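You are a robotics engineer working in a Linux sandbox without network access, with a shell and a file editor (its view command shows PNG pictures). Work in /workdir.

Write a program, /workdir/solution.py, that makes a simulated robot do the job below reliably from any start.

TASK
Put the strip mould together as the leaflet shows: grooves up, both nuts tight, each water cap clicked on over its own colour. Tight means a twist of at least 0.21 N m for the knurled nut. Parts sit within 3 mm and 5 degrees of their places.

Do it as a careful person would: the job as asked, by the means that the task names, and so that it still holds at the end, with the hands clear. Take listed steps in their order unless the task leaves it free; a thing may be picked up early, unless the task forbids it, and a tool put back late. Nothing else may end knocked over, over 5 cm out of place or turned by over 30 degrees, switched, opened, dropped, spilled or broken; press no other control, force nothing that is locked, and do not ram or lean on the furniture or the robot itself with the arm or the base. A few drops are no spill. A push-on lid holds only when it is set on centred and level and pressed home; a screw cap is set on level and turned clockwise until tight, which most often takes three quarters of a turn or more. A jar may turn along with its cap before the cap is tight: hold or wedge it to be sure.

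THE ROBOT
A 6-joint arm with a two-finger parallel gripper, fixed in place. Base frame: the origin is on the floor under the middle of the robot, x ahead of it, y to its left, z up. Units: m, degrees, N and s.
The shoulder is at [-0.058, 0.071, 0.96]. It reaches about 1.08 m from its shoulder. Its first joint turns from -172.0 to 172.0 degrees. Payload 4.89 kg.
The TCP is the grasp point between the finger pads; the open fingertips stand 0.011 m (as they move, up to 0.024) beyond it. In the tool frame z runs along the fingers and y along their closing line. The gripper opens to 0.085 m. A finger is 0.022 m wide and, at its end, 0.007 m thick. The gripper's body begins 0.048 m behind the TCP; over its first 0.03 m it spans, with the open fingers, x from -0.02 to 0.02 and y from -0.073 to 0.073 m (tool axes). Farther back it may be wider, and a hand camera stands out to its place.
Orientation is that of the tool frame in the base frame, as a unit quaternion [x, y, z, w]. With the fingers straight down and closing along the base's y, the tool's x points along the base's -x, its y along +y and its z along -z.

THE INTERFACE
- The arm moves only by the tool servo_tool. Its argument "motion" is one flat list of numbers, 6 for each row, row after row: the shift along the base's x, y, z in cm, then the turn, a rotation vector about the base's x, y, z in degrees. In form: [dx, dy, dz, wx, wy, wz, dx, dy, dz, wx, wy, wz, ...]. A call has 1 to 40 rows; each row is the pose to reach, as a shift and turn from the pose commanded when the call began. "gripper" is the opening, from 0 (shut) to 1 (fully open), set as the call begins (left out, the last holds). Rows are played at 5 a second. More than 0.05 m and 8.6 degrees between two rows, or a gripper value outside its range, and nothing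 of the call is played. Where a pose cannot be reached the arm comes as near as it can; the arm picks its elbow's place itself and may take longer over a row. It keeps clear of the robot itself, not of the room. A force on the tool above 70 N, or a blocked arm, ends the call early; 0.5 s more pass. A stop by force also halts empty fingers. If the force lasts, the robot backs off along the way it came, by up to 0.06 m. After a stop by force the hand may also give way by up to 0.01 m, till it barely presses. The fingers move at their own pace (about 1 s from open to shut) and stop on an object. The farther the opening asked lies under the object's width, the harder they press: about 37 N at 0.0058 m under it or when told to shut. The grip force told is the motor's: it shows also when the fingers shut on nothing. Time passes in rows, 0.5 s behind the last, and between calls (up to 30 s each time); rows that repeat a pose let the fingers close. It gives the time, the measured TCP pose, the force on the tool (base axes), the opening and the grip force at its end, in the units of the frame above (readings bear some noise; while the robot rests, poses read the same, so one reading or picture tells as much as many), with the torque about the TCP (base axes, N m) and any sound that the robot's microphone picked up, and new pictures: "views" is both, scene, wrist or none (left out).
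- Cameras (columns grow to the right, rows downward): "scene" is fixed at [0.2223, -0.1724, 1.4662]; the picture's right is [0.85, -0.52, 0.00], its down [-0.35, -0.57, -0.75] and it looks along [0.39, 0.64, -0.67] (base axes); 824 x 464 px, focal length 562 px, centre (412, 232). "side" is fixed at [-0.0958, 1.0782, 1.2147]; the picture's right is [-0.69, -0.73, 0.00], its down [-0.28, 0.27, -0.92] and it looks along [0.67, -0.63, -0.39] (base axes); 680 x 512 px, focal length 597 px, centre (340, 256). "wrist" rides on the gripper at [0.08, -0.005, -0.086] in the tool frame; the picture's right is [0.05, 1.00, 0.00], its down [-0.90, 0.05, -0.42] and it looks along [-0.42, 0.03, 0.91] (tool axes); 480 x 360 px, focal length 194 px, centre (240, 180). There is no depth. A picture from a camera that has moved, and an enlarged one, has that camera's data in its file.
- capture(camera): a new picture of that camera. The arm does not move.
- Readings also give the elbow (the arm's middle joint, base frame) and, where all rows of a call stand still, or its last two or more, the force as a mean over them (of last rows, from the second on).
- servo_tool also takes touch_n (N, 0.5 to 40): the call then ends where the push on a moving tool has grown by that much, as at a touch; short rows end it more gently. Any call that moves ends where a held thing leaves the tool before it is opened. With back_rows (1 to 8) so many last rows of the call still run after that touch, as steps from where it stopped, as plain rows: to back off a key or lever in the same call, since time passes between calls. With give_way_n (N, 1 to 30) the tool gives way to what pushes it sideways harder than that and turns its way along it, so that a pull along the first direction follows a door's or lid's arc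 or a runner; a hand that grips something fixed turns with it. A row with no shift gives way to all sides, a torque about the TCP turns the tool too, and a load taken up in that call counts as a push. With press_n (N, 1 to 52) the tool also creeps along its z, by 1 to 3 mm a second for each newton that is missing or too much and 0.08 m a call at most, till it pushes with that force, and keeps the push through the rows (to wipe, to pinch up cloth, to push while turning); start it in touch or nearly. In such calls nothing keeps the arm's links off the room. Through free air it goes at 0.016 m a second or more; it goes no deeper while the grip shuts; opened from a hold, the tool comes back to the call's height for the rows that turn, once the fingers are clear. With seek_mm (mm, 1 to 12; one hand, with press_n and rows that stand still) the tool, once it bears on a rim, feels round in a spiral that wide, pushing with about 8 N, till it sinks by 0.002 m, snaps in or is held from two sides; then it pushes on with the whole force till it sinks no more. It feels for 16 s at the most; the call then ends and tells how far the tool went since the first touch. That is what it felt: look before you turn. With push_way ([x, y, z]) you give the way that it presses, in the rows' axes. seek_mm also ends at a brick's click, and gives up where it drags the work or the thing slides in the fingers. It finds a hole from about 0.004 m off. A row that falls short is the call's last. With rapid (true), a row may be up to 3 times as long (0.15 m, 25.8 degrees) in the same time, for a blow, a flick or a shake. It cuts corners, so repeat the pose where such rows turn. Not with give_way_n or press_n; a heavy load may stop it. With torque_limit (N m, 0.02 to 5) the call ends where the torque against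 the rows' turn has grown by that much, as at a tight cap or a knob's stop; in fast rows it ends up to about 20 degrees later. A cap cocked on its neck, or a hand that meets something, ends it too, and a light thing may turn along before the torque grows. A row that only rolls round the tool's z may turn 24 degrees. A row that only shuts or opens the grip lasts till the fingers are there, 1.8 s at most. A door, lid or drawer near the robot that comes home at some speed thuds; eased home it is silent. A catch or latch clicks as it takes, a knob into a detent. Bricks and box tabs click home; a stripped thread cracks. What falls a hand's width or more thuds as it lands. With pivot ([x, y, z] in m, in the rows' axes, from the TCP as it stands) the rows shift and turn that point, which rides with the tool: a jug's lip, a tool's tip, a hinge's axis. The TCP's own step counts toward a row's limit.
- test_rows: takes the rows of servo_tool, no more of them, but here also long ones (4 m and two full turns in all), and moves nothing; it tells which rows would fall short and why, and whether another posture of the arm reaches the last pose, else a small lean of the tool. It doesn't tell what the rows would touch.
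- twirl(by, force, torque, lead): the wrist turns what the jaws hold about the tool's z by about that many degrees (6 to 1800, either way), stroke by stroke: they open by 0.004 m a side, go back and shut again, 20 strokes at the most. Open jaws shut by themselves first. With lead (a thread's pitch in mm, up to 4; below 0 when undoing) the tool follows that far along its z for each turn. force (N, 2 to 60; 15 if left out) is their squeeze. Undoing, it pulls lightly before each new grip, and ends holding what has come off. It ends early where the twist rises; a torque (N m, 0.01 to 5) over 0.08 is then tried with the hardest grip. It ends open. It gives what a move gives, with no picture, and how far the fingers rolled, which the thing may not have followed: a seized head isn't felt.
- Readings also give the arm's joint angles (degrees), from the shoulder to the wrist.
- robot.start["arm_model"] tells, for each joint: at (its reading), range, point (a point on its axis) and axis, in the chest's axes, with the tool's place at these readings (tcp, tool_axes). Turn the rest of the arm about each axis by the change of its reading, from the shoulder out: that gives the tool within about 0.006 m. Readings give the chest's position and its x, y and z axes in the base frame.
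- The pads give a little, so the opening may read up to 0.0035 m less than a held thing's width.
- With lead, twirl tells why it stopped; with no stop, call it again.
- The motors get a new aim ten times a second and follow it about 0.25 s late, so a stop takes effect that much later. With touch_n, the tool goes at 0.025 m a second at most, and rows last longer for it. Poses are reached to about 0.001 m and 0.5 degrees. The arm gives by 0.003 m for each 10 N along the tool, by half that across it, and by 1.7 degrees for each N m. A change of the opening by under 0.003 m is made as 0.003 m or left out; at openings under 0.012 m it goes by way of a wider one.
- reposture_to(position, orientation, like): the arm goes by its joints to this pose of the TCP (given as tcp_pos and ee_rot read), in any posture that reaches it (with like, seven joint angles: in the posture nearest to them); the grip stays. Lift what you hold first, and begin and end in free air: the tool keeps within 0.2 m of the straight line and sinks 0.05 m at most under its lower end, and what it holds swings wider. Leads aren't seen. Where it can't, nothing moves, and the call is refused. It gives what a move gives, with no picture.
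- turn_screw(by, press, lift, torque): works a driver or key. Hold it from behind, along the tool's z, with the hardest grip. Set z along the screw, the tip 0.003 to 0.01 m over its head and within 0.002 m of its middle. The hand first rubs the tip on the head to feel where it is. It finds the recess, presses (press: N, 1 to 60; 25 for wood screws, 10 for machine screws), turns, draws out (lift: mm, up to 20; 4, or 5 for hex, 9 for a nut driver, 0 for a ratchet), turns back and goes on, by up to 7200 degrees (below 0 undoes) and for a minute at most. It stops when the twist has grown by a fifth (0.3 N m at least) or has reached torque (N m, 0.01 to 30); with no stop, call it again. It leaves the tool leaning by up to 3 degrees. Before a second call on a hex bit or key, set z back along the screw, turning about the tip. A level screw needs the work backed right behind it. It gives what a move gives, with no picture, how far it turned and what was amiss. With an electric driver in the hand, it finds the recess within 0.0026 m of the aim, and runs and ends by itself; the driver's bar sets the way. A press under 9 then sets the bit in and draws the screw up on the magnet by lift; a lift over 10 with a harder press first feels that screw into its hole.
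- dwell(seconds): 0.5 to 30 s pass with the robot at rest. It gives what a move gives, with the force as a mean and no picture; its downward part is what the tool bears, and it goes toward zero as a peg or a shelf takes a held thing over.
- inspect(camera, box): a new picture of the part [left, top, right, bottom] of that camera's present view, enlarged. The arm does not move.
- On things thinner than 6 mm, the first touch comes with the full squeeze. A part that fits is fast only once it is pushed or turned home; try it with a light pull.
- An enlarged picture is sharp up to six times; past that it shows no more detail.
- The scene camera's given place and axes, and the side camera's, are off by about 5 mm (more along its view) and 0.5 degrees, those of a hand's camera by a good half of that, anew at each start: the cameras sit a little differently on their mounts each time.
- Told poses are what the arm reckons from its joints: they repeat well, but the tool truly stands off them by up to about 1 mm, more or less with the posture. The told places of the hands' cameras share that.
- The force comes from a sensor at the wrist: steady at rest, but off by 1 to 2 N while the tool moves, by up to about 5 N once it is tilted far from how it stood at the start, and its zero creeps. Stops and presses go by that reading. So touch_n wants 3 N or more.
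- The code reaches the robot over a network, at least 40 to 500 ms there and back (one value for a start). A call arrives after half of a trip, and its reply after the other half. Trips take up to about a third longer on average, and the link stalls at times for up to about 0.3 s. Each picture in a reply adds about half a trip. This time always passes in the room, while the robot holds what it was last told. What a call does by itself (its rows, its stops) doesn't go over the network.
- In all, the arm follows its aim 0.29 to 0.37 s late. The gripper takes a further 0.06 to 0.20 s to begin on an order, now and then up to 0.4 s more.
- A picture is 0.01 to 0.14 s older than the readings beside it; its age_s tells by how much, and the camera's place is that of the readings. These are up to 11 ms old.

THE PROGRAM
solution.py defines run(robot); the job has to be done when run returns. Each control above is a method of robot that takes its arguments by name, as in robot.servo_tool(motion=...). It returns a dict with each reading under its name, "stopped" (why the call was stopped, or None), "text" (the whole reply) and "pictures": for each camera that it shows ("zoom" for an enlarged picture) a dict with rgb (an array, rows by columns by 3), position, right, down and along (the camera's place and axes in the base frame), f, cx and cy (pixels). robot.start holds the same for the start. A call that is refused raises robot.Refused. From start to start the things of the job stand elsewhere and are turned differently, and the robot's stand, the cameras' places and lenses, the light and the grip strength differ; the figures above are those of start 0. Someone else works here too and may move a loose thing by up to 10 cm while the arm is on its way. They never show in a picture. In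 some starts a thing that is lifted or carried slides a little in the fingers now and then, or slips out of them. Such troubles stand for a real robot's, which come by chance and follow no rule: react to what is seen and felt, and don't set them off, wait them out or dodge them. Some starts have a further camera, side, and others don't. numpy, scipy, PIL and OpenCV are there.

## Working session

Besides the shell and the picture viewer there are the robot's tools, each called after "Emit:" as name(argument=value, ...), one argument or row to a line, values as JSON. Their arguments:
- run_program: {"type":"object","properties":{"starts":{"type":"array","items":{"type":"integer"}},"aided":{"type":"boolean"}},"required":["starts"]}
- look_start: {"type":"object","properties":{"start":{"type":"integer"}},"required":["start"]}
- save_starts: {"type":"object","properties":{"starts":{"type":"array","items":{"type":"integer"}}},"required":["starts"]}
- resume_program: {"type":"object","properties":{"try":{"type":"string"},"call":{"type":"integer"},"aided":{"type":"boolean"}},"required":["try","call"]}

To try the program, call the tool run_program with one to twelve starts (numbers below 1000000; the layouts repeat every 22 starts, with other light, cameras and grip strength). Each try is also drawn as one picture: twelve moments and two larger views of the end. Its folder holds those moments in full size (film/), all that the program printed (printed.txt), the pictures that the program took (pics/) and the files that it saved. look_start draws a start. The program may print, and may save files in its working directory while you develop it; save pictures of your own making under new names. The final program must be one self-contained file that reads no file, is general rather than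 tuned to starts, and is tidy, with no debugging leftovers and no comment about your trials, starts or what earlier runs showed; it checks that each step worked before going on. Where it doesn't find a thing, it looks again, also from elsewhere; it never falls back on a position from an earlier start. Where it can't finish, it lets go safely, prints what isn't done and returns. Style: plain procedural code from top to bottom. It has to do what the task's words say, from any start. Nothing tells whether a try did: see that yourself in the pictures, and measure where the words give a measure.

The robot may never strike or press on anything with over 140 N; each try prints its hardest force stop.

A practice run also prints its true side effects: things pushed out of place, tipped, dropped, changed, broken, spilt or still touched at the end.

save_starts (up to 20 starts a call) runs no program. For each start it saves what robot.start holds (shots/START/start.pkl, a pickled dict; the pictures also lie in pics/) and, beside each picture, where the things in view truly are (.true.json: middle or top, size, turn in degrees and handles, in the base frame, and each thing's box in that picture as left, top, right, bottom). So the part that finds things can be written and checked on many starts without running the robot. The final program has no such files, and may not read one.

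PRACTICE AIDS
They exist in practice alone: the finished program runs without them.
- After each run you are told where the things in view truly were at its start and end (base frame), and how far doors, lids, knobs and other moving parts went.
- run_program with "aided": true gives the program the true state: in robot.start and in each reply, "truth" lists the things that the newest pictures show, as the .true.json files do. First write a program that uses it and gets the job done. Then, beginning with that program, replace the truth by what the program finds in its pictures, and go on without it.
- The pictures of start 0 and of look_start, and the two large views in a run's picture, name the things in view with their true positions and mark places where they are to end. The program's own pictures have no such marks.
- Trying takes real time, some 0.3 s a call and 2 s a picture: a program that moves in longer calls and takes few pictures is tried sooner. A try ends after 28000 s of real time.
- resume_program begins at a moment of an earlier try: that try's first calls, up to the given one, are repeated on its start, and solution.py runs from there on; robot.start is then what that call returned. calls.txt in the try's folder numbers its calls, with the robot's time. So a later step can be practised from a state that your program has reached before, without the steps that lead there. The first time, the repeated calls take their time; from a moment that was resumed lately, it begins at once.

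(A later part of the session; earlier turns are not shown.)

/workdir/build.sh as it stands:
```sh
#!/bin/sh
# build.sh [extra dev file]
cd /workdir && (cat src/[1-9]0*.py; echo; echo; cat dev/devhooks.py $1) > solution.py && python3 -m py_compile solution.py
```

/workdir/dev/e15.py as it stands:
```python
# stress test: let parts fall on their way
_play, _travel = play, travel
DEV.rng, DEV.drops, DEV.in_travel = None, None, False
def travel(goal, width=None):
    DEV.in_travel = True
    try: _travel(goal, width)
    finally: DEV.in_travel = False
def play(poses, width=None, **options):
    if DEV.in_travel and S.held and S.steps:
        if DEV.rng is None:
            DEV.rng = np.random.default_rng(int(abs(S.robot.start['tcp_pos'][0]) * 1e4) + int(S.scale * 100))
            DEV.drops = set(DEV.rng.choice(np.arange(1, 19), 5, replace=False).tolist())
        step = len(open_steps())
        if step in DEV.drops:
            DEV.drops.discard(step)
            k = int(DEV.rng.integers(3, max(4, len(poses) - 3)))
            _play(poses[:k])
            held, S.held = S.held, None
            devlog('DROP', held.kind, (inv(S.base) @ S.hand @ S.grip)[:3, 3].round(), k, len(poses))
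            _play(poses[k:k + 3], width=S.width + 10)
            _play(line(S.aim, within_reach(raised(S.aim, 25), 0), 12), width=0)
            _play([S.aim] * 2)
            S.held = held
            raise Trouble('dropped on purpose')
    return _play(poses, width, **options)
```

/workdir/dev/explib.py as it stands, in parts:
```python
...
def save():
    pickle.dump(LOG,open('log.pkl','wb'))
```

```bash
cd /workdir && ./build.sh && (timeout 550 python3 dev/t39.py 94:2 > /tmp/t39.log 2>&1 & timeout 550 python3 dev/t36.py $(seq 92 113) > /tmp/t36.log 2>&1; wait); tail -30 /tmp/t39.log; tail -60 /tmp/t36.log
```

```text
94 2 layout 6 guide bush (0, 180) [262.  55.] ['a', 'a'] 8 s ok
    plan 6 15.11
    plan 6 10.63
    bring knurled nut awkward_grips False 8.0 None 4 -125.02 [271. 244.] [263. 209.] [0. 0. 1.] [0. 0. 1.]
  rows 2288
LAYOUT 15
   cavity insert time 7.0
    bring end stop awkward_grips False 32.0 None 4 8.41 [-298.  167.] [-233.   17.] [0. 0. 1.] [ 0. -0.  1.]
  rows 1936
LAYOUT 16
   cavity insert time 7.2
  rows 1840
LAYOUT 17
    bring runner block awkward_grips False 24.0 None 4 144.62 [-421.  -69.] [-185.  -63.] [0. 0. 1.] [-0. -0.  1.]
   cavity insert time 6.7
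    bring cavity insert awkward_grips False 24.0 None 4 14.71 [-320.   36.] [-265.  -47.] [0. 0. 1.] [0. 0. 1.]
    bring blue cap awkward_grips False 24.0 None 4 -62.35 [232. 164.] [279.  33.] [0. 0. 1.] [ 0. -0.  1.]
   blue cap time 4.3
  rows 2110
LAYOUT 18
    bring runner block awkward_grips False 32.0 None 4 -142.31 [-418.  -27.] [-345. -111.] [0. 0. 1.] [-0. -0.  1.]
   cavity insert time 7.0
    bring end stop awkward_grips False 8.0 None 4 0.71 [-307.   -4.] [-265.  -31.] [0. 0. 1.] [0. 0. 1.]
  rows 2103
LAYOUT 19
    plan 6 8.28
   cavity insert time 5.3
    bring cavity insert awkward_grips False 16.0 None 4 163.19 [-324. -180.] [-233. -175.] [0. 0. 1.] [-0. -0.  1.]
    bring end stop awkward_grips False 32.0 None 4 150.94 [-338.  -81.] [-217. -143.] [0. 0. 1.] [0. 0. 1.]
    plan 6 15.07
    plan 6 10.62
  rows 2104
LAYOUT 20
   cavity insert time 8.8
    plan 6 8.18
  rows 1844
LAYOUT 21
   cavity insert time 6.1
    bring cavity insert awkward_grips False 24.0 None 4 10.66 [-285.  104.] [-233.   33.] [0. 0. 1.] [0. 0. 1.]
    plan 6 4.53
    bring end stop awkward_grips False 24.0 None 4 158.86 [-373.   53.] [-329.  -31.] [0. 0. 1.] [-0.  0.  1.]
    plan 6 4.86
    plan 6 10.6
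  rows 2062
LAYOUT 0
   cavity insert time 6.6
    bring cavity insert awkward_grips False 24.0 None 4 -131.38 [-248.  -46.] [-201.  -95.] [0. 0. 1.] [ 0. -0.  1.]
    plan 12 5.38
    plan 6 15.19
    plan 6 10.72
    bring knurled nut awkward_grips False 32.0 None 4 -7.62 [-283.   36.] [-185.  -79.] [0. 0. 1.] [ 0. -0.  1.]
    bring red cap awkward_grips False 32.0 None 4 160.42 [-312.  -16.] [-217. -111.] [0. 0. 1.] [-0.  0.  1.]
  rows 2154
LAYOUT 1
   cavity insert time 5.5
    plan 12 5.3
    plan 12 0.4
    bring locating ring awkward_grips False 48.0 None 2 9.03 [-311.  132.] [-217.    2.] [0. 0. 1.] [ 0. -0.  1.]
   locating ring time 5.2
  rows 1937
LAYOUT 2
```

```bash
cd /workdir && grep -n -i -E "trouble|fail|cannot|error|no " /tmp/t36.log; grep -c LAYOUT /tmp/t36.log; (timeout 300 python3 dev/t36.py 112 113 | tail -20); ./build.sh dev/e15.py
```

```text
59:  TROUBLE knurled nut [60.  0.] no knurled nut is found ['put_in']
21
LAYOUT 2
   cavity insert time 6.0
    bring cavity insert awkward_grips False 32.0 [-0.  9.  1. 16.  0.  0.] 4 -143.98 [-396.   54.] [-281.  -63.] [0. 0. 1.] [-0. -0.  1.]
  rows 1975
LAYOUT 3
   cavity insert time 5.3
    bring end stop awkward_grips False 24.0 None 4 14.38 [-429.   31.] [-361.  -47.] [0. 0. 1.] [-0. -0.  1.]
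  rows 1914
```

```bash
cd /workdir && ./build.sh && echo built
```

```text
built
```

Emit:
run_program(
  starts=[118,116,119],
)

```text
start 118: the program ran to its end; ended at 1120 s after 624 calls; force stops 0; side effects: none; picture: runs/037_start118/film.png
truly, at the start (base frame, m): mould base middle [0.625, 0.464, 0.778], turned -88.0 degrees; guide pillar middle [0.646, 0.268, 0.782], turned -86.0 degrees; cavity insert middle [0.536, 0.704, 0.76], turned -14.0 degrees; end stop middle [0.414, 0.583, 0.76], turned -30.0 degrees; guide bush middle [0.481, 0.293, 0.759], turned -15.0 degrees; guide pillar middle [0.691, 0.272, 0.782], turned -86.0 degrees; cavity insert middle [0.502, 0.854, 0.76], turned -19.0 degrees; end stop middle [0.781, 0.76, 0.76], turned 60.0 degrees; guide bush middle [0.503, 0.144, 0.759], turned 43.0 degrees; runner block middle [0.443, 0.422, 0.76], turned -82.0 degrees; top plate middle [0.504, 0.497, 0.755], turned -82.0 degrees; sprue bush middle [0.768, 0.227, 0.76], turned -136.0 degrees; locating ring middle [0.63, 0.105, 0.754], turned -55.0 degrees; knurled nut middle [0.743, 0.156, 0.757], turned 68.0 degrees; knurled nut middle [0.507, 0.202, 0.757], turned -74.0 degrees; blue water cap middle [0.716, 0.458, 0.759], turned 155.0 degrees
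truly, at the end (base frame, m): mould base middle [0.625, 0.464, 0.778], turned -88.0 degrees; guide pillar middle [0.644, 0.333, 0.786], turned -88.0 degrees; cavity insert middle [0.659, 0.465, 0.768], turned 92.0 degrees; end stop middle [0.637, 0.574, 0.768], turned 92.0 degrees; guide bush middle [0.644, 0.333, 0.791], turned -15.0 degrees; guide pillar middle [0.636, 0.595, 0.786], turned -58.0 degrees; cavity insert middle [0.621, 0.464, 0.768], turned 92.0 degrees; end stop middle [0.643, 0.354, 0.768], turned 92.0 degrees; guide bush middle [0.636, 0.595, 0.791], turned 74.0 degrees; runner block middle [0.64, 0.464, 0.768], turned -88.0 degrees; top plate middle [0.64, 0.464, 0.786], turned -88.0 degrees; sprue bush middle [0.64, 0.464, 0.792], turned 179.0 degrees; locating ring middle [0.64, 0.464, 0.796], turned -25.0 degrees; knurled nut middle [0.638, 0.527, 0.799], turned -46.0 degrees; knurled nut middle [0.642, 0.401, 0.799], turned 152.0 degrees; blue water cap middle [0.585, 0.407, 0.777], turned 170.0 degrees
The mould is put together.

start 116: the program ran to its end; ended at 1597 s after 937 calls; force stops 0; side effects: none; picture: runs/037_start116/film.png
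truly, at the start (base frame, m): mould base middle [0.67, 0.382, 0.774], turned -84.0 degrees; guide pillar middle [0.681, 0.182, 0.778], turned 117.0 degrees; cavity insert middle [0.558, 0.58, 0.758], turned -11.0 degrees; end stop middle [0.7, 0.7, 0.758], turned 112.0 degrees; guide bush middle [0.752, 0.722, 0.757], turned 5.0 degrees; guide pillar middle [0.723, 0.19, 0.778], turned -59.0 degrees; cavity insert middle [0.711, 0.647, 0.758], turned 13.0 degrees; end stop middle [0.555, 0.025, 0.758], turned -148.0 degrees; guide bush middle [0.855, 0.152, 0.757], turned -45.0 degrees; runner block middle [0.726, 0.113, 0.758], turned -64.0 degrees; top plate middle [0.53, 0.38, 0.753], turned 100.0 degrees; sprue bush middle [0.762, 0.054, 0.758], turned 131.0 degrees; locating ring middle [0.925, 0.091, 0.751], turned 63.0 degrees; knurled nut middle [0.572, 0.139, 0.754], turned 166.0 degrees; knurled nut middle [0.768, 0.774, 0.754], turned 132.0 degrees; blue water cap middle [0.505, 0.211, 0.756], turned -126.0 degrees
truly, at the end (base frame, m): mould base middle [0.671, 0.382, 0.774], turned -84.0 degrees; guide pillar middle [0.699, 0.259, 0.782], turned 114.0 degrees; cavity insert middle [0.703, 0.385, 0.765], turned -84.0 degrees; end stop middle [0.697, 0.279, 0.765], turned 96.0 degrees; guide bush middle [0.699, 0.259, 0.786], turned -25.0 degrees; guide pillar middle [0.671, 0.507, 0.782], turned -33.0 degrees; cavity insert middle [0.667, 0.381, 0.765], turned 96.0 degrees; end stop middle [0.673, 0.487, 0.765], turned 97.0 degrees; guide bush middle [0.671, 0.507, 0.786], turned 54.0 degrees; runner block middle [0.685, 0.383, 0.765], turned -84.0 degrees; top plate middle [0.685, 0.383, 0.781], turned 96.0 degrees; sprue bush middle [0.685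, 0.383, 0.787], turned 161.0 degrees; locating ring middle [0.685, 0.383, 0.792], turned 93.0 degrees; knurled nut middle [0.678, 0.442, 0.794], turned 30.0 degrees; knurled nut middle [0.691, 0.324, 0.794], turned -41.0 degrees; blue water cap middle [0.62, 0.482, 0.773], turned -126.0 degrees
Setback: the cavity insert has slipped out of the fingers
Setback: the end stop has slipped out of the fingers
Setback: the knurled nut is not where it was
Setback: the knurled nut has slipped out of the fingers
The mould is put together.

start 119: the program ran to its end; ended at 1533 s after 806 calls; force stops 0; side effects: none; picture: runs/037_start119/film.png
truly, at the start (base frame, m): mould base middle [0.652, 0.332, 0.77], turned -99.0 degrees; guide pillar middle [0.646, 0.108, 0.774], turned -91.0 degrees; cavity insert middle [0.629, 0.545, 0.752], turned 0.0 degrees; end stop middle [0.54, 0.601, 0.752], turned 60.0 degrees; guide bush middle [0.639, 0.009, 0.751], turned 96.0 degrees; guide pillar middle [0.692, 0.107, 0.774], turned -91.0 degrees; cavity insert middle [0.758, 0.672, 0.752], turned 52.0 degrees; end stop middle [0.572, 0.704, 0.752], turned -165.0 degrees; guide bush middle [0.442, 0.117, 0.751], turned -100.0 degrees; runner block middle [0.642, 0.635, 0.752], turned -126.0 degrees; top plate middle [0.53, 0.371, 0.747], turned -93.0 degrees; sprue bush middle [0.807, 0.029, 0.752], turned -45.0 degrees; locating ring middle [0.725, 0.014, 0.745], turned 78.0 degrees; knurled nut middle [0.463, 0.067, 0.748], turned 8.0 degrees; knurled nut middle [0.536, 0.072, 0.748], turned -1.0 degrees; blue water cap middle [0.547, 0.119, 0.75], turned -98.0 degrees
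truly, at the end (base frame, m): mould base middle [0.653, 0.332, 0.77], turned -99.0 degrees; guide pillar middle [0.646, 0.2, 0.778], turned -85.0 degrees; cavity insert middle [0.687, 0.327, 0.76], turned 81.0 degrees; end stop middle [0.686, 0.439, 0.76], turned 81.0 degrees; guide bush middle [0.69, 0.46, 0.782], turned 126.0 degrees; guide pillar middle [0.689, 0.46, 0.778], turned -70.0 degrees; cavity insert middle [0.648, 0.333, 0.76], turned 80.0 degrees; end stop middle [0.65, 0.221, 0.76], turned -99.0 degrees; guide bush middle [0.645, 0.2, 0.782], turned -85.0 degrees; runner block middle [0.667, 0.33, 0.76], turned -99.0 degrees; top plate middle [0.668, 0.33, 0.777], turned -100.0 degrees; sprue bush middle [0.667, 0.33, 0.783], turned -14.0 degrees; locating ring middle [0.667, 0.33, 0.788], turned 104.0 degrees; knurled nut middle [0.678, 0.392, 0.791], turned -89.0 degrees; knurled nut middle [0.657, 0.268, 0.791], turned 28.0 degrees; blue water cap middle [0.602, 0.284, 0.769], turned -98.0 degrees
Setback: the knurled nut has slipped out of the fingers
Setback: the knurled nut has slipped out of the fingers
Setback: the knurled nut is not where it was
The mould is put together.
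```

```bash
cd /workdir && cat tools/lg.sh; tools/lg.sh 037_start116 | grep -n -E "=====|TROUBLE|there|STRAY|STOCK|PRESSED|bring" | cut -c1-190 | head -120
```

```text
#!/bin/sh
# lg.sh run : the log without moves, views and survey details
grep -v -E '^      (mv|view)|^   (top plate|cavity insert|rack|red cap|blue cap|guide bush|runner block|locating ring|knurled nut|sprue bush|end stop|guide pillar|calib|spot|adjust|travel|pillars) ' /workdir/runs/$1/dev.log | sed 's/  */ /g; s/np.float64//g' | cut -c1-${2:-170}
6: STOCK lacking {} []
7:===== runner block [0. 0.]
9: there runner block 0.617 [ 0.13 0.01 0. 0. 0. -0.26]
10: there runner block 0.648 [ 0.19 -0.03 0. 0. 0. -0. ]
16:===== cavity insert [ 0. 18.]
18: there cavity insert 0.717 [-0.12 -0.19 0. 0. 0. 0.05]
19: there cavity insert 0.726 [-0.2 0.2 0. 0. -0. 0. ]
21:TROUBLE the cavity insert has slipped out of the fingers
45: STRAY cavity insert 0.89 0.669 [-209.7 -104.3 10.8] [0. 0. 1.] True
49: STOCK lacking {} []
50:===== cavity insert [ 0. 18.]
52: there cavity insert 0.606 [-0.08 -0.18 0. 0. -0. 0. ]
53: there cavity insert 0.752 [-0.02 0.35 0. -0. 0. -0.01]
59: PRESSED cavity insert 14.99 -0.261 False
61:===== cavity insert [ 0. -18.]
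63: there cavity insert 0.644 [-0.14 -0.03 0. 0. 0. 0.06]
64: there cavity insert 0.627 [ 0.02 0.02 0. 0. 0. -0.03]
70: PRESSED cavity insert 15.21 -0.061 False
72:===== end stop [-104. 0.]
74: there end stop 0.805 [-0.04 0.03 0. 0. 0. 0.16]
75: there end stop 0.74 [ 0.04 -0.1 0. -0. -0. -0.04]
81:===== end stop [104. 0.]
82: bring end stop awkward_grips False 8.0 None 4 -162.634 [-312. 51.] [-264. 17.] [0. 0. 1.] [-0. 0. 1.]
83: there end stop 0.795 [-0.4 0.16 0. 0. 0. -0.16]
84: there end stop 0.674 [-0.06 0.2 0. -0. -0. -0.06]
86:TROUBLE the end stop has slipped out of the fingers
107: STRAY end stop 0.915 0.7 [-312.3 50.6 10.2] [-0. -0. 1.] False
111: STOCK lacking {} []
112:===== end stop [104. 0.]
113: bring end stop awkward_grips False 8.052 None 4 -163.885 [-312. 51.] [-265. 17.] [-0. -0. 1.] [-0. 0. 1.]
114: there end stop 0.804 [ 0.03 0.16 0. 0. 0. -0. ]
115: there end stop 0.717 [ 0.11 0.31 0. 0. -0. -0.17]
118: there end stop 0.851 [ 0.06 -0.34 0. 0. -0. -0.21]
119: there end stop 0.833 [ 0.2 -0.11 0. 0. -0. -0.34]
125:===== guide pillar [-124. 0.]
127: there guide pillar 0.665 [-0.06 -0.21 0. 0. 0. 0. ]
128: there guide pillar 0.669 [ 0.03 -0.28 0. 0. 0. 0. ]
134:===== guide pillar [124. 0.]
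136: there guide pillar 0.802 [-0.06 -0.41 0. 0. 0. 0. ]
137: there guide pillar 0.621 [ 0.29 -0.02 0. 0. 0. 0. ]
143:===== top plate [0. 0.]
145: there top plate 0.572 [ 0.33 -0.3 0. 0. 0. 0.01]
146: there top plate 0.502 [ 0.01 0.09 0. -0. -0. -0.03]
153:===== guide bush [-124. 0.]
155: there guide bush 0.704 [-0.41 -0.06 0. 0. 0. 0. ]
156: there guide bush 0.0 [ 1.98 -2.49 0. 0. 0. 0. ]
162:===== guide bush [124. 0.]
163: bring guide bush awkward_grips False 24.0 None 4 -162.335 [-328. 104.] [-249. 33.] [0. 0. 1.] [-0. 0. 1.]
164: there guide bush 0.382 [-0.27 -0.14 0. 0. 0. 0. ]
165: there guide bush 0.632 [-0.2 0.24 0. 0. 0. 0. ]
168: there guide bush 0.569 [ 0.63 -0.15 0. 0. 0. 0. ]
169: there guide bush 0.59 [-0.02 0.08 0. 0. 0. 0. ]
175:===== sprue bush [0. 0.]
177: there sprue bush 0.698 [ 0.1 -0.03 0. 0. 0. 0. ]
178: there sprue bush 0.756 [ 0.2 -0.16 0. 0. 0. 0. ]
184:===== locating ring [0. 0.]
186: there locating ring 0.634 [-0.31 -0.32 0. 0. 0. 0. ]
187: there locating ring 0.548 [0.26 0.2 0. 0. 0. 0. ]
193:===== knurled nut [-59. 0.]
195: there knurled nut 0.51 [0.08 0.15 0. 0. 0. 0. ]
196: there knurled nut 0.547 [0.1 0.2 0. 0. 0. 0. ]
207:===== knurled nut [59. 0.]
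208: bring knurled nut awkward_grips False 40.0 None 4 155.364 [-378. 126.] [-265. 17.] [0. 0. 1.] [-0. 0. 1.]
209: there knurled nut 0.092 [5.55 8.05 0. 0. 0. 0. ]
210:TROUBLE the knurled nut is not where it was
222: STRAY knurled nut 0.801 0.568 [-297.8 168.2 6.9] [-0. -0. 1.] True
226: STOCK lacking {} []
227:===== knurled nut [59. 0.]
228: bring knurled nut awkward_grips False 32.0 None 4 -159.862 [-298. 168.] [-249. 33.] [-0. -0. 1.] [-0. -0. 1.]
229: there knurled nut 0.702 [-0.19 0.36 0. 0. 0. 0. ]
230: there knurled nut 0.66 [0.02 0.04 0. 0. 0. 0. ]
232:TROUBLE the knurled nut has slipped out of the fingers
244: STRAY knurled nut 0.808 0.553 [-297.6 168.5 6.7] [-0. 0.03 1. ] False
248: STOCK lacking {} []
249:===== knurled nut [59. 0.]
250: bring knurled nut awkward_grips False 30.475 None 4 5.196 [-298. 168.] [-249. 33.] [-0. 0. 1.] [-0. 0. 1.]
251: there knurled nut 0.493 [-0.57 0.86 0. 0. 0. 0. ]
252: there knurled nut 0.429 [-0.06 0.46 0. 0. 0. 0. ]
255: there knurled nut 0.535 [ 0.39 -1.03 0. 0. 0. 0. ]
256: there knurled nut 0.474 [ 0.18 -0.27 0. 0. 0. 0. ]
268:===== blue cap [-105. -53.]
270: there blue cap 0.676 [0.15 0.06 0. 0. 0. 0. ]
271: there blue cap 0.602 [0.19 0.3 0. 0. 0. 0. ]
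276: PRESSED blue cap 28.02 -0.376 True
278:===== red cap [-53. -53.]
280: there red cap 0.669 [ 0.25 -0.07 0. 0. 0. 0. ]
281: there red cap 0.654 [ 0.17 -0.08 0. 0. 0. 0. ]
286: PRESSED red cap 28.24 -0.476 True
288:===== blue cap [ 53. -53.]
290: there blue cap 0.653 [-0.12 -0.32 0. 0. 0. 0. ]
291: there blue cap 0.734 [-0. 0.05 0. 0. 0. 0. ]
296: PRESSED blue cap 29.1 -0.476 True
298:===== red cap [105. -53.]
300: there red cap 0.672 [-0.04 0.23 0. 0. 0. 0. ]
301: there red cap 0.691 [-0.24 -0.24 0. 0. 0. 0. ]
306: PRESSED red cap 30.31 -0.376 True
```

```bash
cd /workdir && cat runs/036_start116/printed.txt; grep -n -i -E "left the tool|thud|stopped" runs/036_start116/calls.txt | cut -c1-220 | head -20; head -c 1200 runs/036_start116/calls.txt
```

```text
Setback: the end stop is not where it was
Setback: no guide pillar is felt in its place
The mould is put together.
1 0.1 s inspect
2 0.4 s inspect
3 0.7 s inspect
4 1.0 s inspect
5 2.4 s servo_tool
6 4.3 s servo_tool
7 4.5 s inspect
8 4.8 s inspect
9 5.1 s inspect
10 5.3 s inspect
11 7.2 s servo_tool
12 7.5 s inspect
13 7.8 s inspect
14 8.0 s inspect
15 8.3 s inspect
16 10.5 s servo_tool
17 10.6 s inspect
18 10.9 s inspect
19 13.9 s servo_tool
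20 14.1 s inspect
21 14.3 s inspect
22 14.6 s inspect
23 14.8 s inspect
24 19.2 s servo_tool
25 19.4 s inspect
26 19.6 s inspect
27 19.9 s inspect
28 20.2 s inspect
29 22.9 s servo_tool
30 23.1 s inspect
31 23.4 s inspect
32 23.6 s inspect
33 23.9 s inspect
34 26.3 s servo_tool
35 26.5 s inspect
36 26.8 s inspect
37 29.1 s servo_tool
38 30.5 s servo_tool
39 33.2 s servo_tool
40 34.6 s servo_tool
41 36.1 s servo_tool
42 38.3 s servo_tool
43 41.7 s servo_tool
44 41.9 s inspect
45 42.2 s inspect
46 42.5 s inspect
47 42.8 s inspect
48 43.1 s inspect
49 43.4 s inspect
50 43.7 s inspect
51 43.9 s inspect
52 44.2 s inspect
53 47.3 s servo_tool
54 47.5 s inspect
55 47.8 s inspect
56 48.1 s inspect
57 48.3 s inspect
58 48.6 s inspect
59 48.8 s inspect
60 49.1 s inspect
61 49.4 s inspect
62 49.7 s inspect
63 51.9 s servo_tool
64 52.2 s inspect
65 52.4 s inspect
66 
```

```bash
cd /workdir && ls runs/036_start116/ runs/036_start116/pics | head -30; ls runs/036_start116/pics | wc -l; awk '{print $1,$2,$4}' runs/036_start116/calls.txt | awk '{ if ($3=="inspect") n++; else { if (n) printf "[%d pics] ", n; n=0; printf "%s:%s ", $1, $2 } }' | fold -w 200 | head -50; df -h /workdir | tail -1
```

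```text
runs/036_start116/:
calls.txt
film
film.png
pics
printed.txt
solution.py

runs/036_start116/pics:
000_scene.json
000_scene.png
000_side.json
000_side.png
000_wrist.json
000_wrist.png
001_zoom.json
001_zoom.png
002_zoom.json
002_zoom.png
003_zoom.json
003_zoom.png
004_zoom.json
004_zoom.png
007_zoom.json
007_zoom.png
008_zoom.json
008_zoom.png
009_zoom.json
009_zoom.png
011_zoom.json
954
[4 pics] 5:2.4 6:4.3 [4 pics] 11:7.2 [4 pics] 16:10.5 [2 pics] 19:13.9 [4 pics] 24:19.2 [4 pics] 29:22.9 [4 pics] 34:26.3 [2 pics] 37:29.1 38:30.5 39:33.2 40:34.6 41:36.1 42:38.3 43:41.7 [9 pics] 53:4
7.3 [9 pics] 63:51.9 [9 pics] 73:56.8 [9 pics] 83:61.6 [9 pics] 93:65.9 [9 pics] 103:70.7 [9 pics] 113:108.1 [1 pics] 115:111.5 116:113.1 [1 pics] 118:114.7 119:120.2 [5 pics] 125:123.2 126:125.2 127:
126.5 [5 pics] 133:129.5 134:132.1 135:133.9 136:135.7 [1 pics] 138:139.7 [4 pics] 143:144.2 144:145.5 [4 pics] 149:148.0 150:161.5 [8 pics] 159:165.9 160:168.4 [4 pics] 165:171.6 166:173.4 167:175.0 
168:178.4 169:179.8 170:181.4 171:183.3 [4 pics] 176:189.3 [4 pics] 181:193.6 182:195.0 [4 pics] 187:197.5 188:204.5 [8 pics] 197:208.4 198:211.0 [4 pics] 203:214.0 204:215.9 205:217.5 206:221.1 207:2
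22.4 208:224.0 209:225.8 [4 pics] 214:232.3 [1 pics] 216:234.5 217:236.1 218:238.7 219:240.2 220:242.4 [9 pics] 230:247.3 [9 pics] 240:251.9 [9 pics] 250:256.5 [9 pics] 260:261.3 [9 pics] 270:265.9 [9
 pics] 280:270.9 [9 pics] 290:308.9 [1 pics] 292:313.8 [1 pics] 294:318.3 [1 pics] 296:337.8 [1 pics] 298:341.1 299:343.3 [1 pics] 301:344.8 302:351.9 [5 pics] 308:354.6 309:357.2 310:358.9 311:360.6 
[1 pics] 313:370.4 314:371.8 [1 pics] 316:375.1 317:376.7 [1 pics] 319:378.2 320:380.4 321:383.7 322:384.9 323:386.7 324:391.5 [1 pics] 326:394.6 327:396.6 [1 pics] 329:398.1 330:405.4 [5 pics] 336:40
8.2 337:410.1 338:411.5 [5 pics] 344:414.4 345:416.4 346:417.9 [5 pics] 352:420.7 353:423.3 354:425.1 355:426.9 [1 pics] 357:432.7 [1 pics] 359:436.0 360:437.4 [1 pics] 362:439.5 363:445.7 [5 pics] 36
9:448.4 370:451.0 371:452.2 372:454.0 [1 pics] 374:458.4 [1 pics] 376:461.8 377:463.2 [1 pics] 379:465.4 380:467.6 [5 pics] 386:470.6 387:473.7 388:474.9 [5 pics] 394:478.1 395:479.8 396:480.9 [5 pics
] 402:483.6 403:486.2 404:487.6 405:491.2 406:493.8 407:497.2 408:499.0 409:500.6 410:503.4 411:505.2 412:507.4 [9 pics] 422:512.0 [9 pics] 432:516.6 [9 pics] 442:521.2 [9 pics] 452:526.0 [9 pics] 462
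:530.5 [9 pics] 472:535.6 [9 pics] 482:574.2 [1 pics] 484:579.2 [1 pics] 486:584.2 [1 pics] 488:599.4 [1 pics] 490:602.7 491:604.3 [1 pics] 493:606.4 494:612.7 [1 pics] 496:614.0 497:617.0 498:618.3 4
99:620.1 500:624.3 [1 pics] 502:627.6 503:629.0 [1 pics] 505:631.1 506:633.8 [5 pics] 512:636.6 513:639.2 514:640.8 515:642.6 [1 pics] 517:647.8 [3 pics] 521:651.8 522:654.0 [2 pics] 525:656.0 526:659
.4 [8 pics] 535:663.3 536:668.1 [4 pics] 541:671.7 542:673.5 [3 pics] 546:688.3 [1 pics] 548:691.5 549:693.0 [1 pics] 551:694.5 552:701.1 [5 pics] 558:703.7 559:708.3 560:709.9 561:711.6 [1 pics] 563:
720.1 [1 pics] 565:723.4 566:725.0 [1 pics] 568:726.4 569:728.8 570:731.6 571:732.8 572:734.5 573:741.5 [1 pics] 575:744.6 576:746.5 [1 pics] 578:748.1 579:754.1 [5 pics] 585:756.8 586:761.4 587:763.2
 588:765.0 [1 pics] 590:768.9 [1 pics] 592:772.0 593:773.4 [1 pics] 595:774.9 596:780.2 [5 pics] 602:783.0 603:785.3 604:787.1 605:788.9 [1 pics] 607:794.8 [1 pics] 609:797.9 610:799.2 [1 pics] 612:80
0.8 613:806.9 [5 pics] 619:809.9 620:812.2 621:814.0 622:815.8 [1 pics] 624:820.0 [1 pics] 626:823.1 627:824.5 [1 pics] 629:826.0 630:830.1 [5 pics] 636:832.9 637:834.9 638:900.5 639:901.7 640:963.7 6
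41:964.9 642:1010.6 643:1012.3 [1 pics] 645:1015.5 [5 pics] 651:1026.1 [1 pics] 653:1029.4 654:1030.8 [1 pics] 656:1032.3 657:1035.0 658:1037.7 659:1039.2 660:1040.9 661:1047.8 [1 pics] 663:1051.1 664
:1052.5 [1 pics] 666:1054.0 667:1059.5 [5 pics] 673:1062.4 674:1064.5 675:1129.1 676:1130.2 677:1193.9 678:1195.1 679:1232.1 680:1233.9 [1 pics] 682:1238.5 [6 pics] 689:1245.6 [1 pics] 691:1248.9 692:
1250.4 [1 pics] 694:1251.9 695:1255.6 [5 pics] 701:1258.3 702:1260.9 703:1262.0 704:1264.3 705:1266.1 706:1270.0 707:1271.3 708:1272.7 709:1274.1 710:1275.5 711:1277.3 712:1279.1 [1 pics] 714:1284.8 [
1 pics] 716:1287.8 717:1289.4 [1 pics] 719:1290.9 720:1295.0 [5 pics] 726:1297.7 727:1300.2 728:1302.4 729:1304.8 730:1306.6 731:1310.4 732:1311.7 733:1313.1 734:1314.5 735:1315.9 736:1317.7 737:1319.
5 [1 pics] 739:1324.7 [1 pics] 741:1327.8 742:1329.2 [1 pics] 744:1330.7 745:1335.5 [5 pics] 751:1338.3 752:1340.9 753:1342.5 754:1344.8 755:1346.4 756:1349.8 757:1351.2 758:1352.6 759:1354.0 760:1355
.3 761:1357.1 762:1358.9 [1 pics] 764:1363.8 [1 pics] 766:1366.8 767:1368.2 [1 pics] 769:1369.7 770:1374.0 [5 pics] 776:1376.6 777:1379.2 778:1380.9 779:1383.3 780:1384.8 781:1388.3 782:1389.7 783:139
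1.1 784:1392.5 785:1393.8 786:1395.7 787:1397.5 [1 pics] 789:1400.5 [10 pics] 800:1406.4 /dev/vda        252G   14G   68G  18% /
```

```bash
cd /workdir && python3 - <<'E'
import glob,json,re
calls=[l.split() for l in open('runs/036_start116/calls.txt')]
ins=[int(c[0]) for c in calls if c[3]=='inspect']
files=sorted(glob.glob('runs/036_start116/pics/*_zoom.png'), key=lambda f:int(re.findall(r'(\d+)_zoom',f)[0]))
print(len(ins),len(files))
m=dict(zip(ins,files))
from PIL import Image, ImageDraw
sel=[c for c in ins if 373<=c<=402]+[483,485,487]
W=Image.new('RGB',(6*300,4*240))
for i,c in enumerate(sel[:24]):
    im=Image.open(m[c]); im.thumbnail((300,240)); ImageDraw.Draw(im).text((3,3),str(c),fill='red')
    W.paste(im,((i%6)*300,(i//6)*240))
W.save('/tmp/m.png')
E
```

```text
474 474
```

View /tmp/m.png

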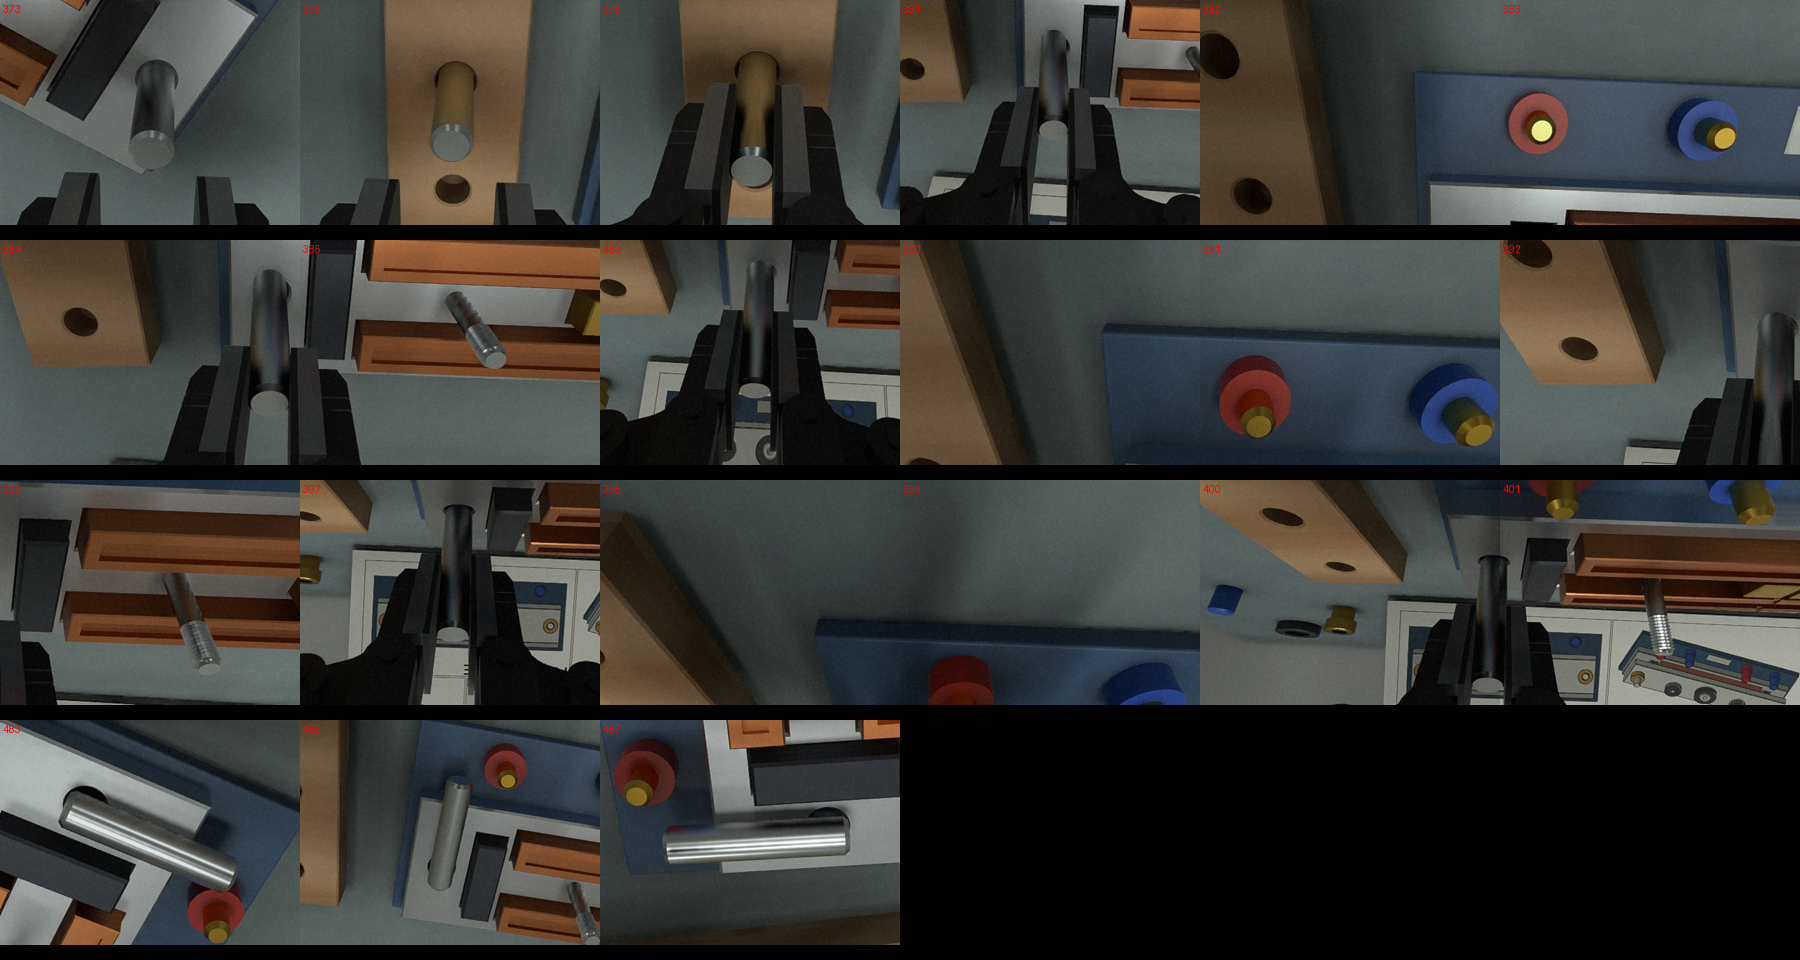

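```bash
cd /workdir && cat src/40_vision.py; cat dev/off.py; cat dev/devhooks.py
```

```text
# ---------------------------------------------------------------- pictures

def as_view(picture, on_hand):
    camera = pose(*np.array(picture["position"]) * 1000)
    axes = np.c_[picture["right"], picture["down"], picture["along"]]
    camera[:3, :3] = Rotation.from_matrix(axes).as_matrix()
    return SimpleNamespace(rgb=picture["rgb"], told=camera, f=picture["f"],
                           centre=np.array([picture["cx"], picture["cy"]]) - 0.5,
                           hand=S.hand if on_hand else None, width=S.width)


def camera_of(view):
    return view.told if view.hand is None else view.told @ S.camera_error


def project(view, points):
    q = apply(inv(camera_of(view)), points)
    return view.centre + view.f * q[..., :2] / np.maximum(q[..., 2:], 1e-3)


def rays(view, pixels):
    flat = (np.asarray(pixels, float) - view.centre) / view.f
    return np.concatenate([flat, np.ones_like(flat[..., :1])], -1) @ camera_of(view)[:3, :3].T


def pixels_per_mm(view, point):
    return view.f / max(apply(inv(camera_of(view)), point)[2], 30)


def in_picture(view, pixels, margin=3):
    return ((pixels > margin) & (pixels < np.array(view.rgb.shape[1::-1]) - 1 - margin)).all(-1)


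def sample(image, pixels):
    """Interpolated values of an image at an array of pixels."""
    flat = pixels.reshape(-1, 2).astype(np.float32)
    padded = np.resize(flat, (-(-len(flat) // 1000), 1000, 2))
    values = cv2.remap(image, padded, None, cv2.INTER_LINEAR, borderMode=cv2.BORDER_REPLICATE)
    return values.reshape(-1, *image.shape[2:])[:len(flat)].reshape(*pixels.shape[:-1], *image.shape[2:])


def joined(tiles, axis):
    """Pictures set side by side, their exposures matched along the seams."""
    whole = tiles[0].astype(np.float32)
    for tile in tiles[1:]:
        gain = np.median((whole.take([-2, -1], axis).sum((axis, 2)) + 6)
                         / (tile.take([0, 1], axis).sum((axis, 2)) + 6))
        whole = np.concatenate([whole, tile * np.float32(gain)], axis)
    return whole


def mosaic(camera, zoom, low, high):
    """One enlarged picture, put together from as many tiles as cover the box low..high."""
    size = np.array(S.robot.start["pictures"][camera]["rgb"].shape[1::-1])
    tile = (size / zoom).astype(int)
    low, high = np.clip(low, 0, size), np.clip(high, 0, size)
    count = np.clip(np.ceil((high - low) / tile), 1, int(zoom)).astype(int)
    origin = np.clip((low + high - count * tile) // 2, 0, size - count * tile).astype(int)
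    tiles = [[S.robot.inspect(camera=camera, box=np.r_[origin + tile * (i, j),
                                                       origin + tile * (i + 1, j + 1)].tolist())
              ["pictures"]["zoom"] for i in range(count[0])] for j in range(count[1])]
    view = as_view(tiles[0][0], camera == "wrist")
    rows = [joined([tile["rgb"] for tile in row], 1) for row in tiles]
    view.rgb = joined(rows, 0).round().clip(0, 255).astype(np.uint8)
    dev_view(view)  #dev
    return view


def look(points, tiles=1):
    """The sharpest wrist picture of these points that takes no more than so many tiles."""
    S.lens.told = S.hand @ S.mount
    size = np.array(S.lens.rgb.shape[1::-1])
    pixels = np.clip(project(S.lens, points), 0, size)
    low, high = pixels.min(0) - 3, pixels.max(0) + 3
    for zoom in (6, 5, 4, 3, 2, 1.5, 1):
        count = np.ceil(np.minimum(high - low, size) * zoom / size)
        if count.prod() <= tiles and count.max() <= zoom:
            return mosaic("wrist", zoom, low, high)


def hidden(view, points):
    """Which points the gripper or the leaflet hides."""
    eye = camera_of(view)[:3, 3]
    covered = np.zeros(len(points), bool)
    if view.hand is not None:
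        balls = hand_balls(view.width)[:-2]
        centres = apply(view.hand, balls[:, :3]) - eye
        along = unit(points - eye) @ centres.T
        nearest = np.clip(along, 0, norm(points - eye, axis=1)[:, None])
        covered |= ((centres ** 2).sum(1) - 2 * along * nearest + nearest ** 2 < (balls[:, 3] + 1) ** 2).any(1)
    for leaflet in things("leaflet"):
        a, b = apply(inv(leaflet.pose), eye), apply(inv(leaflet.pose), points)
        crossing = a + (b - a) * a[1] / (a[1] - b[:, 1:2] + 1e-9)
        covered |= (a[1] * b[:, 1] < 0) & (outside("leaflet", crossing) < 5)
    return covered


def visible_edges(kind, T, view, others=(), step=1.0):
    """The thing's edge points and directions (own frame) that show in the view."""
    eye = camera_of(view)[:3, 3]
    points, ways = edges(kind, step, apply(inv(T), eye))
    world = apply(T, points)
    keep = in_picture(view, project(view, world)) & (outside(kind, points) < 0.1)
    keep &= ~hidden(view, world)
    for other, place in [(kind, T), *others]:
        if keep.any() and norm(place[:3, 3] - world[keep], axis=1).min() < 260:
            sight = (world[keep, None] + unit(eye - world[keep])[:, None]
                     * np.geomspace(0.4, 90, 30)[:, None])
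            keep[keep] = outside(other, apply(inv(place), sight)).min(1) > -0.08
    return points[keep], ways[keep]


def edge_normals(view, points, ways):
    pixels = project(view, points)
    tangents = unit(project(view, points + 0.1 * ways) - pixels)
    return pixels, tangents[..., ::-1] * [1, -1]


def edges_across(view, pixels, normals, reach):
    """Where the picture has edges along each normal (in pixels), and how clear they are."""
    across = np.arange(-reach - 2, reach + 3)
    grid = (pixels[:, None, None] + normals[:, None, None] * across[:, None, None]
            + (normals[:, ::-1] * [1, -1])[:, None, None] * np.arange(-2, 3)[:, None])
    profile = ndimage.gaussian_filter1d(sample(view.rgb, grid).mean(2), 0.6, axis=1)
    slope = norm(profile[:, 2:] - profile[:, :-2], axis=2)
    before, here, after = slope[:, :-2], slope[:, 1:-1], slope[:, 2:]
    peak = (here > before) & (here >= after)
    peak &= here > 0.3 * ndimage.maximum_filter1d(here, 7, axis=1)
    offset = across[2:-2] + peak * 0.5 * (before - after) / np.minimum(before - 2 * here + after, -1e-6)
    return offset, peak * here ** 2 / (here ** 2 + 8 ** 2)


def fit(kind, T, views, freedom, others=(), blur=2.0, axes=np.eye(3)):
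    """Refine a thing's pose so that its edges lie on those in the views.

    freedom: how far it may shift along and turn about the given axes (0 holds it).
    Returns the pose and the share of its edges that are borne out.
    """
    freedom = np.array(freedom, float)
    free = np.flatnonzero(freedom)
    pivot = pose(*apply(T, middle(kind)))
    pivot[:3, :3] = axes
    local = inv(pivot) @ T
    step = np.clip(extent(kind).max() / 150, 0.7, 2.0)
    x, score, seen = np.zeros(6), 0.0, []
    blurs = [b for b in (4, 2, 1, 0.5, 0.25) if b <= blur] + [0.15]
    for round_, spread in enumerate(blurs):
        T = pivot @ twist(x) @ local
        if round_ in (0, len(blurs) - 2):
            seen = [(view, *visible_edges(kind, T, view, others, step)) for view in views]
            seen = [entry for entry in seen if len(entry[1]) >= 12]
        if not seen:
            return T, 0.0
        terms = []
        for view, points, ways in seen:
            world = apply(T, points)
            sigma = max(0.7, spread * pixels_per_mm(view, world.mean(0)))
            pixels, normals = edge_normals(view, world, ways @ T[:3, :3].T)
            moves = [project(view, apply(pivot @ twist(x + 0.01 * np.eye(6)[i]) @ local, points))
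                     for i in free]
            slopes = ((np.array(moves) - pixels) * normals).sum(2).T / 0.01
            terms.append((*edges_across(view, pixels, normals, int(2.5 * sigma) + 3), slopes, sigma))
        dx = np.zeros(len(free))
        for _ in range(8):
            A = np.diag(1 / freedom[free] ** 2)
            b = -A @ (x[free] + dx)
            support = []
            for offset, clearness, slopes, sigma in terms:
                miss = offset - (slopes @ dx)[:, None]
                pull = clearness * np.exp(-0.5 * (miss / sigma) ** 2)
                total = pull.sum(1)
                weight = total / (total + 0.3) / sigma ** 2
                A += slopes.T @ (slopes * weight[:, None])
                b += slopes.T @ (weight * (pull * miss).sum(1) / (total + 1e-9))
                support.append(pull.max(1))
            dx += np.linalg.solve(A, b)
        x[free] += dx
        score = np.concatenate(support).mean()
    return pivot @ twist(x) @ local, score


def edge_field(view, low, high, shrink):
    """Edge directions (as doubled angles, length up to 1) in a box of the picture."""
    crop = view.rgb[low[1]:high[1], low[0]:high[0]].astype(np.float32)
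    crop = 100 * np.log(cv2.GaussianBlur(crop, (0, 0), max(0.8, 0.25 * shrink)) + 20)
    gx, gy = cv2.Sobel(crop, -1, 1, 0) / 4, cv2.Sobel(crop, -1, 0, 1) / 4
    xx, xy, yy = (gx * gx).sum(2), (gx * gy).sum(2), (gy * gy).sum(2)
    field = np.dstack([xx - yy, 2 * xy]) / (xx + yy + 6 ** 2)[..., None]
    return cv2.GaussianBlur(field, (0, 0), max(0.5, 0.5 * shrink))


def matches(kind, guesses, views, reach, step, others=(), ways=np.eye(3)[:2]):
    """Each guess, shifted along the ways by up to reach to where it matches best, with its score."""
    ticks = np.arange(-round(reach / step), round(reach / step) + 1) * step
    shifts = np.array(list(product(ticks, repeat=len(ways)))) @ ways
    extremes = np.array(list(product(ticks[[0, -1]], repeat=len(ways)))) @ ways
    spacing = np.clip(extent(kind).max() / 40, 2, 8)
    sums, counts = np.zeros((len(guesses), len(shifts))), np.full((len(guesses), 1), 10.0)
    for view in views:
        around = project(view, np.vstack([apply(T, corners(kind)) for T in guesses])[:, None] + extremes)
        size = view.rgb.shape[1::-1]
        low = np.clip(around.min((0, 1)) - 8, 0, size).astype(int)
        high = np.clip(around.max((0, 1)) + 8, 0, size).astype(int)
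        if (high - low).min() < 8:
            continue
        field = edge_field(view, low, high, step * pixels_per_mm(view, guesses[0][:3, 3]))
        field[[0, -1]] = field[:, [0, -1]] = 0
        for i, T in enumerate(guesses):
            points, along = visible_edges(kind, T, view, others, spacing)
            if len(points):
                world = apply(T, points)
                nx, ny = edge_normals(view, world, along @ T[:3, :3].T)[1].T
                found = sample(field, project(view, world + shifts[:, None]) - low)
                sums[i] += (found * np.c_[nx * nx - ny * ny, 2 * nx * ny]).sum((1, 2))
                counts[i] += len(points)
    return [(pose(*shifts[scores.argmax()]) @ T, scores.max()) for T, scores in zip(guesses, sums / counts)]


def search(*details):
    """The best of the matches."""
    return max(matches(*details), key=lambda match: match[1])


def hues(rgb, grey):
    """Log ratios of red to green and of green to blue; grey is the picture's neutral tint."""
    r, g, b = np.moveaxis(np.log((rgb + 8.0) / grey), -1, 0)
    return r - g, g - b


def colour_masks(rgb, grey):
    """Which pixels have which of the kit's colours."""
    warm, yellow = hues(rgb, grey)
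    return {"red": (warm > 0.4) & (yellow < 0.45 * warm),
            "blue": (warm + yellow < -0.45) & (yellow < -0.2),
            "copper": (warm > 0.28) & (yellow > 0.45 * warm) & (yellow < 2.2 * warm),
            "brass": (yellow > 0.35) & (yellow > 1.7 * warm),
            "wood": (warm > 0.1) & (yellow > 0.2),
            "plain": (abs(warm) < 0.28) & (abs(yellow) < 0.35)}


def tint(view):
    grey = np.median(view.rgb[:view.rgb.shape[0] * 2 // 3:4, ::4].reshape(-1, 3), axis=0) + 8.0
    return np.sqrt(grey / grey.mean())


"""offline harness: exec(open('dev/off.py').read())"""
import os; os.environ["OMP_NUM_THREADS"] = os.environ["OPENBLAS_NUM_THREADS"] = "1"
import glob, sys, pickle, json
sys.path.insert(0, '/workdir/tools')
from views import load_views
import util
for _f in sorted(glob.glob('/workdir/src/[1-9]*.py')):
    exec(compile(open(_f).read(), _f, 'exec'))
exec(open('/workdir/dev/devhooks.py').read())
def devlog(*a): print(*a)
def restore(run, upto=None):
    k = int(run.split('start')[-1])
    vs = load_views(run)
    v = vs[-1] if upto is None else [v for v in vs if v.n == upto][0]
    S.__dict__.clear(); S.__dict__.update(v.state)
    if glob.glob(run + '/stock.pkl'): SHAPES['leaflet'] = pickle.load(open(run + '/stock.pkl', 'rb'))[1]['leaflet']
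    return k, {v.n: v for v in vs}
def true_things(k):
    out = []
    for t in util.truth(k % 22):
        out.append((t['name'], np.array(t['centre']) * 1000, t))
    return out
def overlay(view, things, scale=1.0, crop=None):
    im = view.rgb[..., ::-1].copy()
    im = cv2.resize(im, None, fx=scale, fy=scale, interpolation=cv2.INTER_CUBIC)
    for kind, T in things:
        p, w = visible_edges(kind, T, view, [], 1.5)
        for u in (project(view, apply(T, p)) + 0.5) * scale - 0.5:
            cv2.circle(im, tuple((u * 16).round().astype(int)), 6, (0, 255, 0), -1, cv2.LINE_AA, 4)
    return im
def crop_overlay(view, kind, T, size=600, extra=(), margin=12, draw=True):
    px = project(view, apply(T, corners(kind)))
    c = (px.min(0) + px.max(0)) / 2; h = np.ptp(px, axis=0).max() / 2 + margin
    s = size / (2 * h)
    M = np.array([[s, 0, -(c[0] - h) * s], [0, s, -(c[1] - h) * s]])
    im = cv2.warpAffine(view.rgb[..., ::-1].copy(), M, (size, size), flags=cv2.INTER_CUBIC)
    if draw:
      for kk, TT in [(kind, T), *extra]:
        p, w = visible_edges(kk, TT, view, [o for o in [(kind, T), *extra] if o[1] is not TT], max(0.7, 7 / (s * pixels_per_mm(view, T[:3, 3]))))
        for u in project(view, apply(TT, p)) * s + M[:, 2]:
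            if abs(u).max() < 2000: cv2.circle(im, tuple((u * 16).round().astype(int)), 8, (0, 255, 0), -1, cv2.LINE_AA, 4)
    cv2.putText(im, str(getattr(view, 'n', '')), (3, 14), 0, 0.5, (0, 255, 255))
    return im
def sheet(ims, cols, out='/tmp/a.png'):
    ims = list(ims)
    while len(ims) % cols: ims.append(0 * ims[0])
    cv2.imwrite(out, np.vstack([np.hstack(ims[i:i + cols]) for i in range(0, len(ims), cols)]))
def surveys_of(vs):
    ns = [n for n in sorted(vs) if vs[n].rgb.shape[:2] == (1080, 1440)]
    return [[vs[n] for n in ns[i:i + 7]] for i in range(0, len(ns) - 6, 7)]
def use_state(view):
    S.__dict__.clear(); S.__dict__.update(pickle.loads(pickle.dumps(view.state))); S.skins = {}; S.ground = []
def events(run_):
    out = []; n = 0
    for l in open(run_ + '/dev.log'):
        w = l.split()
        if w and w[0] == 'view': n = int(w[1])
        if w and w[0] in ('there', 'load', 'seated'): out.append((w[0], ' '.join(w[1:3]), n))
        if w and w[0] == 'base' and n > 5: out.append(('base', 'base', n))
    return out
def subject(view, kind):
    use_state(view)
    th = S.held or min(things(kind), key=lambda t: norm(t.pose[:3, 3] - apply(S.hand, [0, 0, 50])))
    return th, (S.hand @ S.grip if S.held else th.pose)
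import os, pickle, time, traceback, sys
np.set_printoptions(suppress=True, precision=2, linewidth=200)
DEV = SimpleNamespace(n=0, t0=time.time(), moves=True, save=True, log=None)
def devlog(*a):
    if DEV.log is None: DEV.log = open('dev.log', 'a')
    print(*a, file=DEV.log, flush=True)
def dev(*a):
    devlog('  ', *[round(float(x), 3) if isinstance(x, (float, np.floating)) else x for x in a])
STD = ('clock', 'tcp_pos', 'ee_rot', 'wrist_force', 'torque', 'width', 'grip_force', 'joint angles', 'elbow', 'chest position', 'chest axes', 'mean force', "joints allow a turn about the tool's z of")
def dev_move(batch, options):
    r = S.reply
    extra = [l[:220] for l in r['text'].split('\n') if l.split(':')[0] not in STD]
    B = inv(S.base) if hasattr(S, 'base') else np.eye(4)
    devlog('      mv t=%.0f n=%d' % (r['clock'], len(batch)), {k: (round(v, 3) if isinstance(v, float) else v) for k, v in options.items()}, 'p', (B @ S.hand)[:3, 3].round(1), 'err', change(B @ batch[-1], B @ S.hand).round(2), 'F', (B[:3, :3] @ S.force).round(1), 'T', (B[:3, :3] @ r['torque']).round(2), 'w %.1f g %.0f' % (S.width, r['grip_force']), *extra)
def dev_view(view):
    DEV.n += 1
    view.n = DEV.n
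    if DEV.save:
        d = dict(vars(view)); d['rgb'] = cv2.imencode('.jpg', view.rgb, [cv2.IMWRITE_JPEG_QUALITY, 97, cv2.IMWRITE_JPEG_SAMPLING_FACTOR, cv2.IMWRITE_JPEG_SAMPLING_FACTOR_444])[1]
        d['state'] = dev_state()
        with open('views.pkl', 'ab') as f: pickle.dump(d, f)
    devlog('      view', DEV.n, view.rgb.shape[:2], 'f', round(view.f), 'real %.0f' % (time.time() - DEV.t0))
def dev_state():
    return {k: v for k, v in vars(S).items() if k not in ('robot', 'lens', 'reply', 'views', 'clutter', 'bare', 'tree', 'first_views', 'skins')}

def dev_save(name):
    with open(name, 'wb') as f: pickle.dump(({k: v for k, v in vars(S).items() if k not in ('robot', 'reply', 'first_views')}, SHAPES), f)
def dev_load(robot, name):
    d, sh = pickle.load(open(name, 'rb'))
    S.__dict__.update(d); SHAPES.update(sh); S.robot = robot; note(robot.start)
def dev_stocked():
    if not os.path.exists("stock.pkl"): dev_save('stock.pkl')
    S.steps = [s for s in S.steps if not (DEV.skip_nuts and s[0] == 'knurled nut')]
DEV.skip_nuts = False
```

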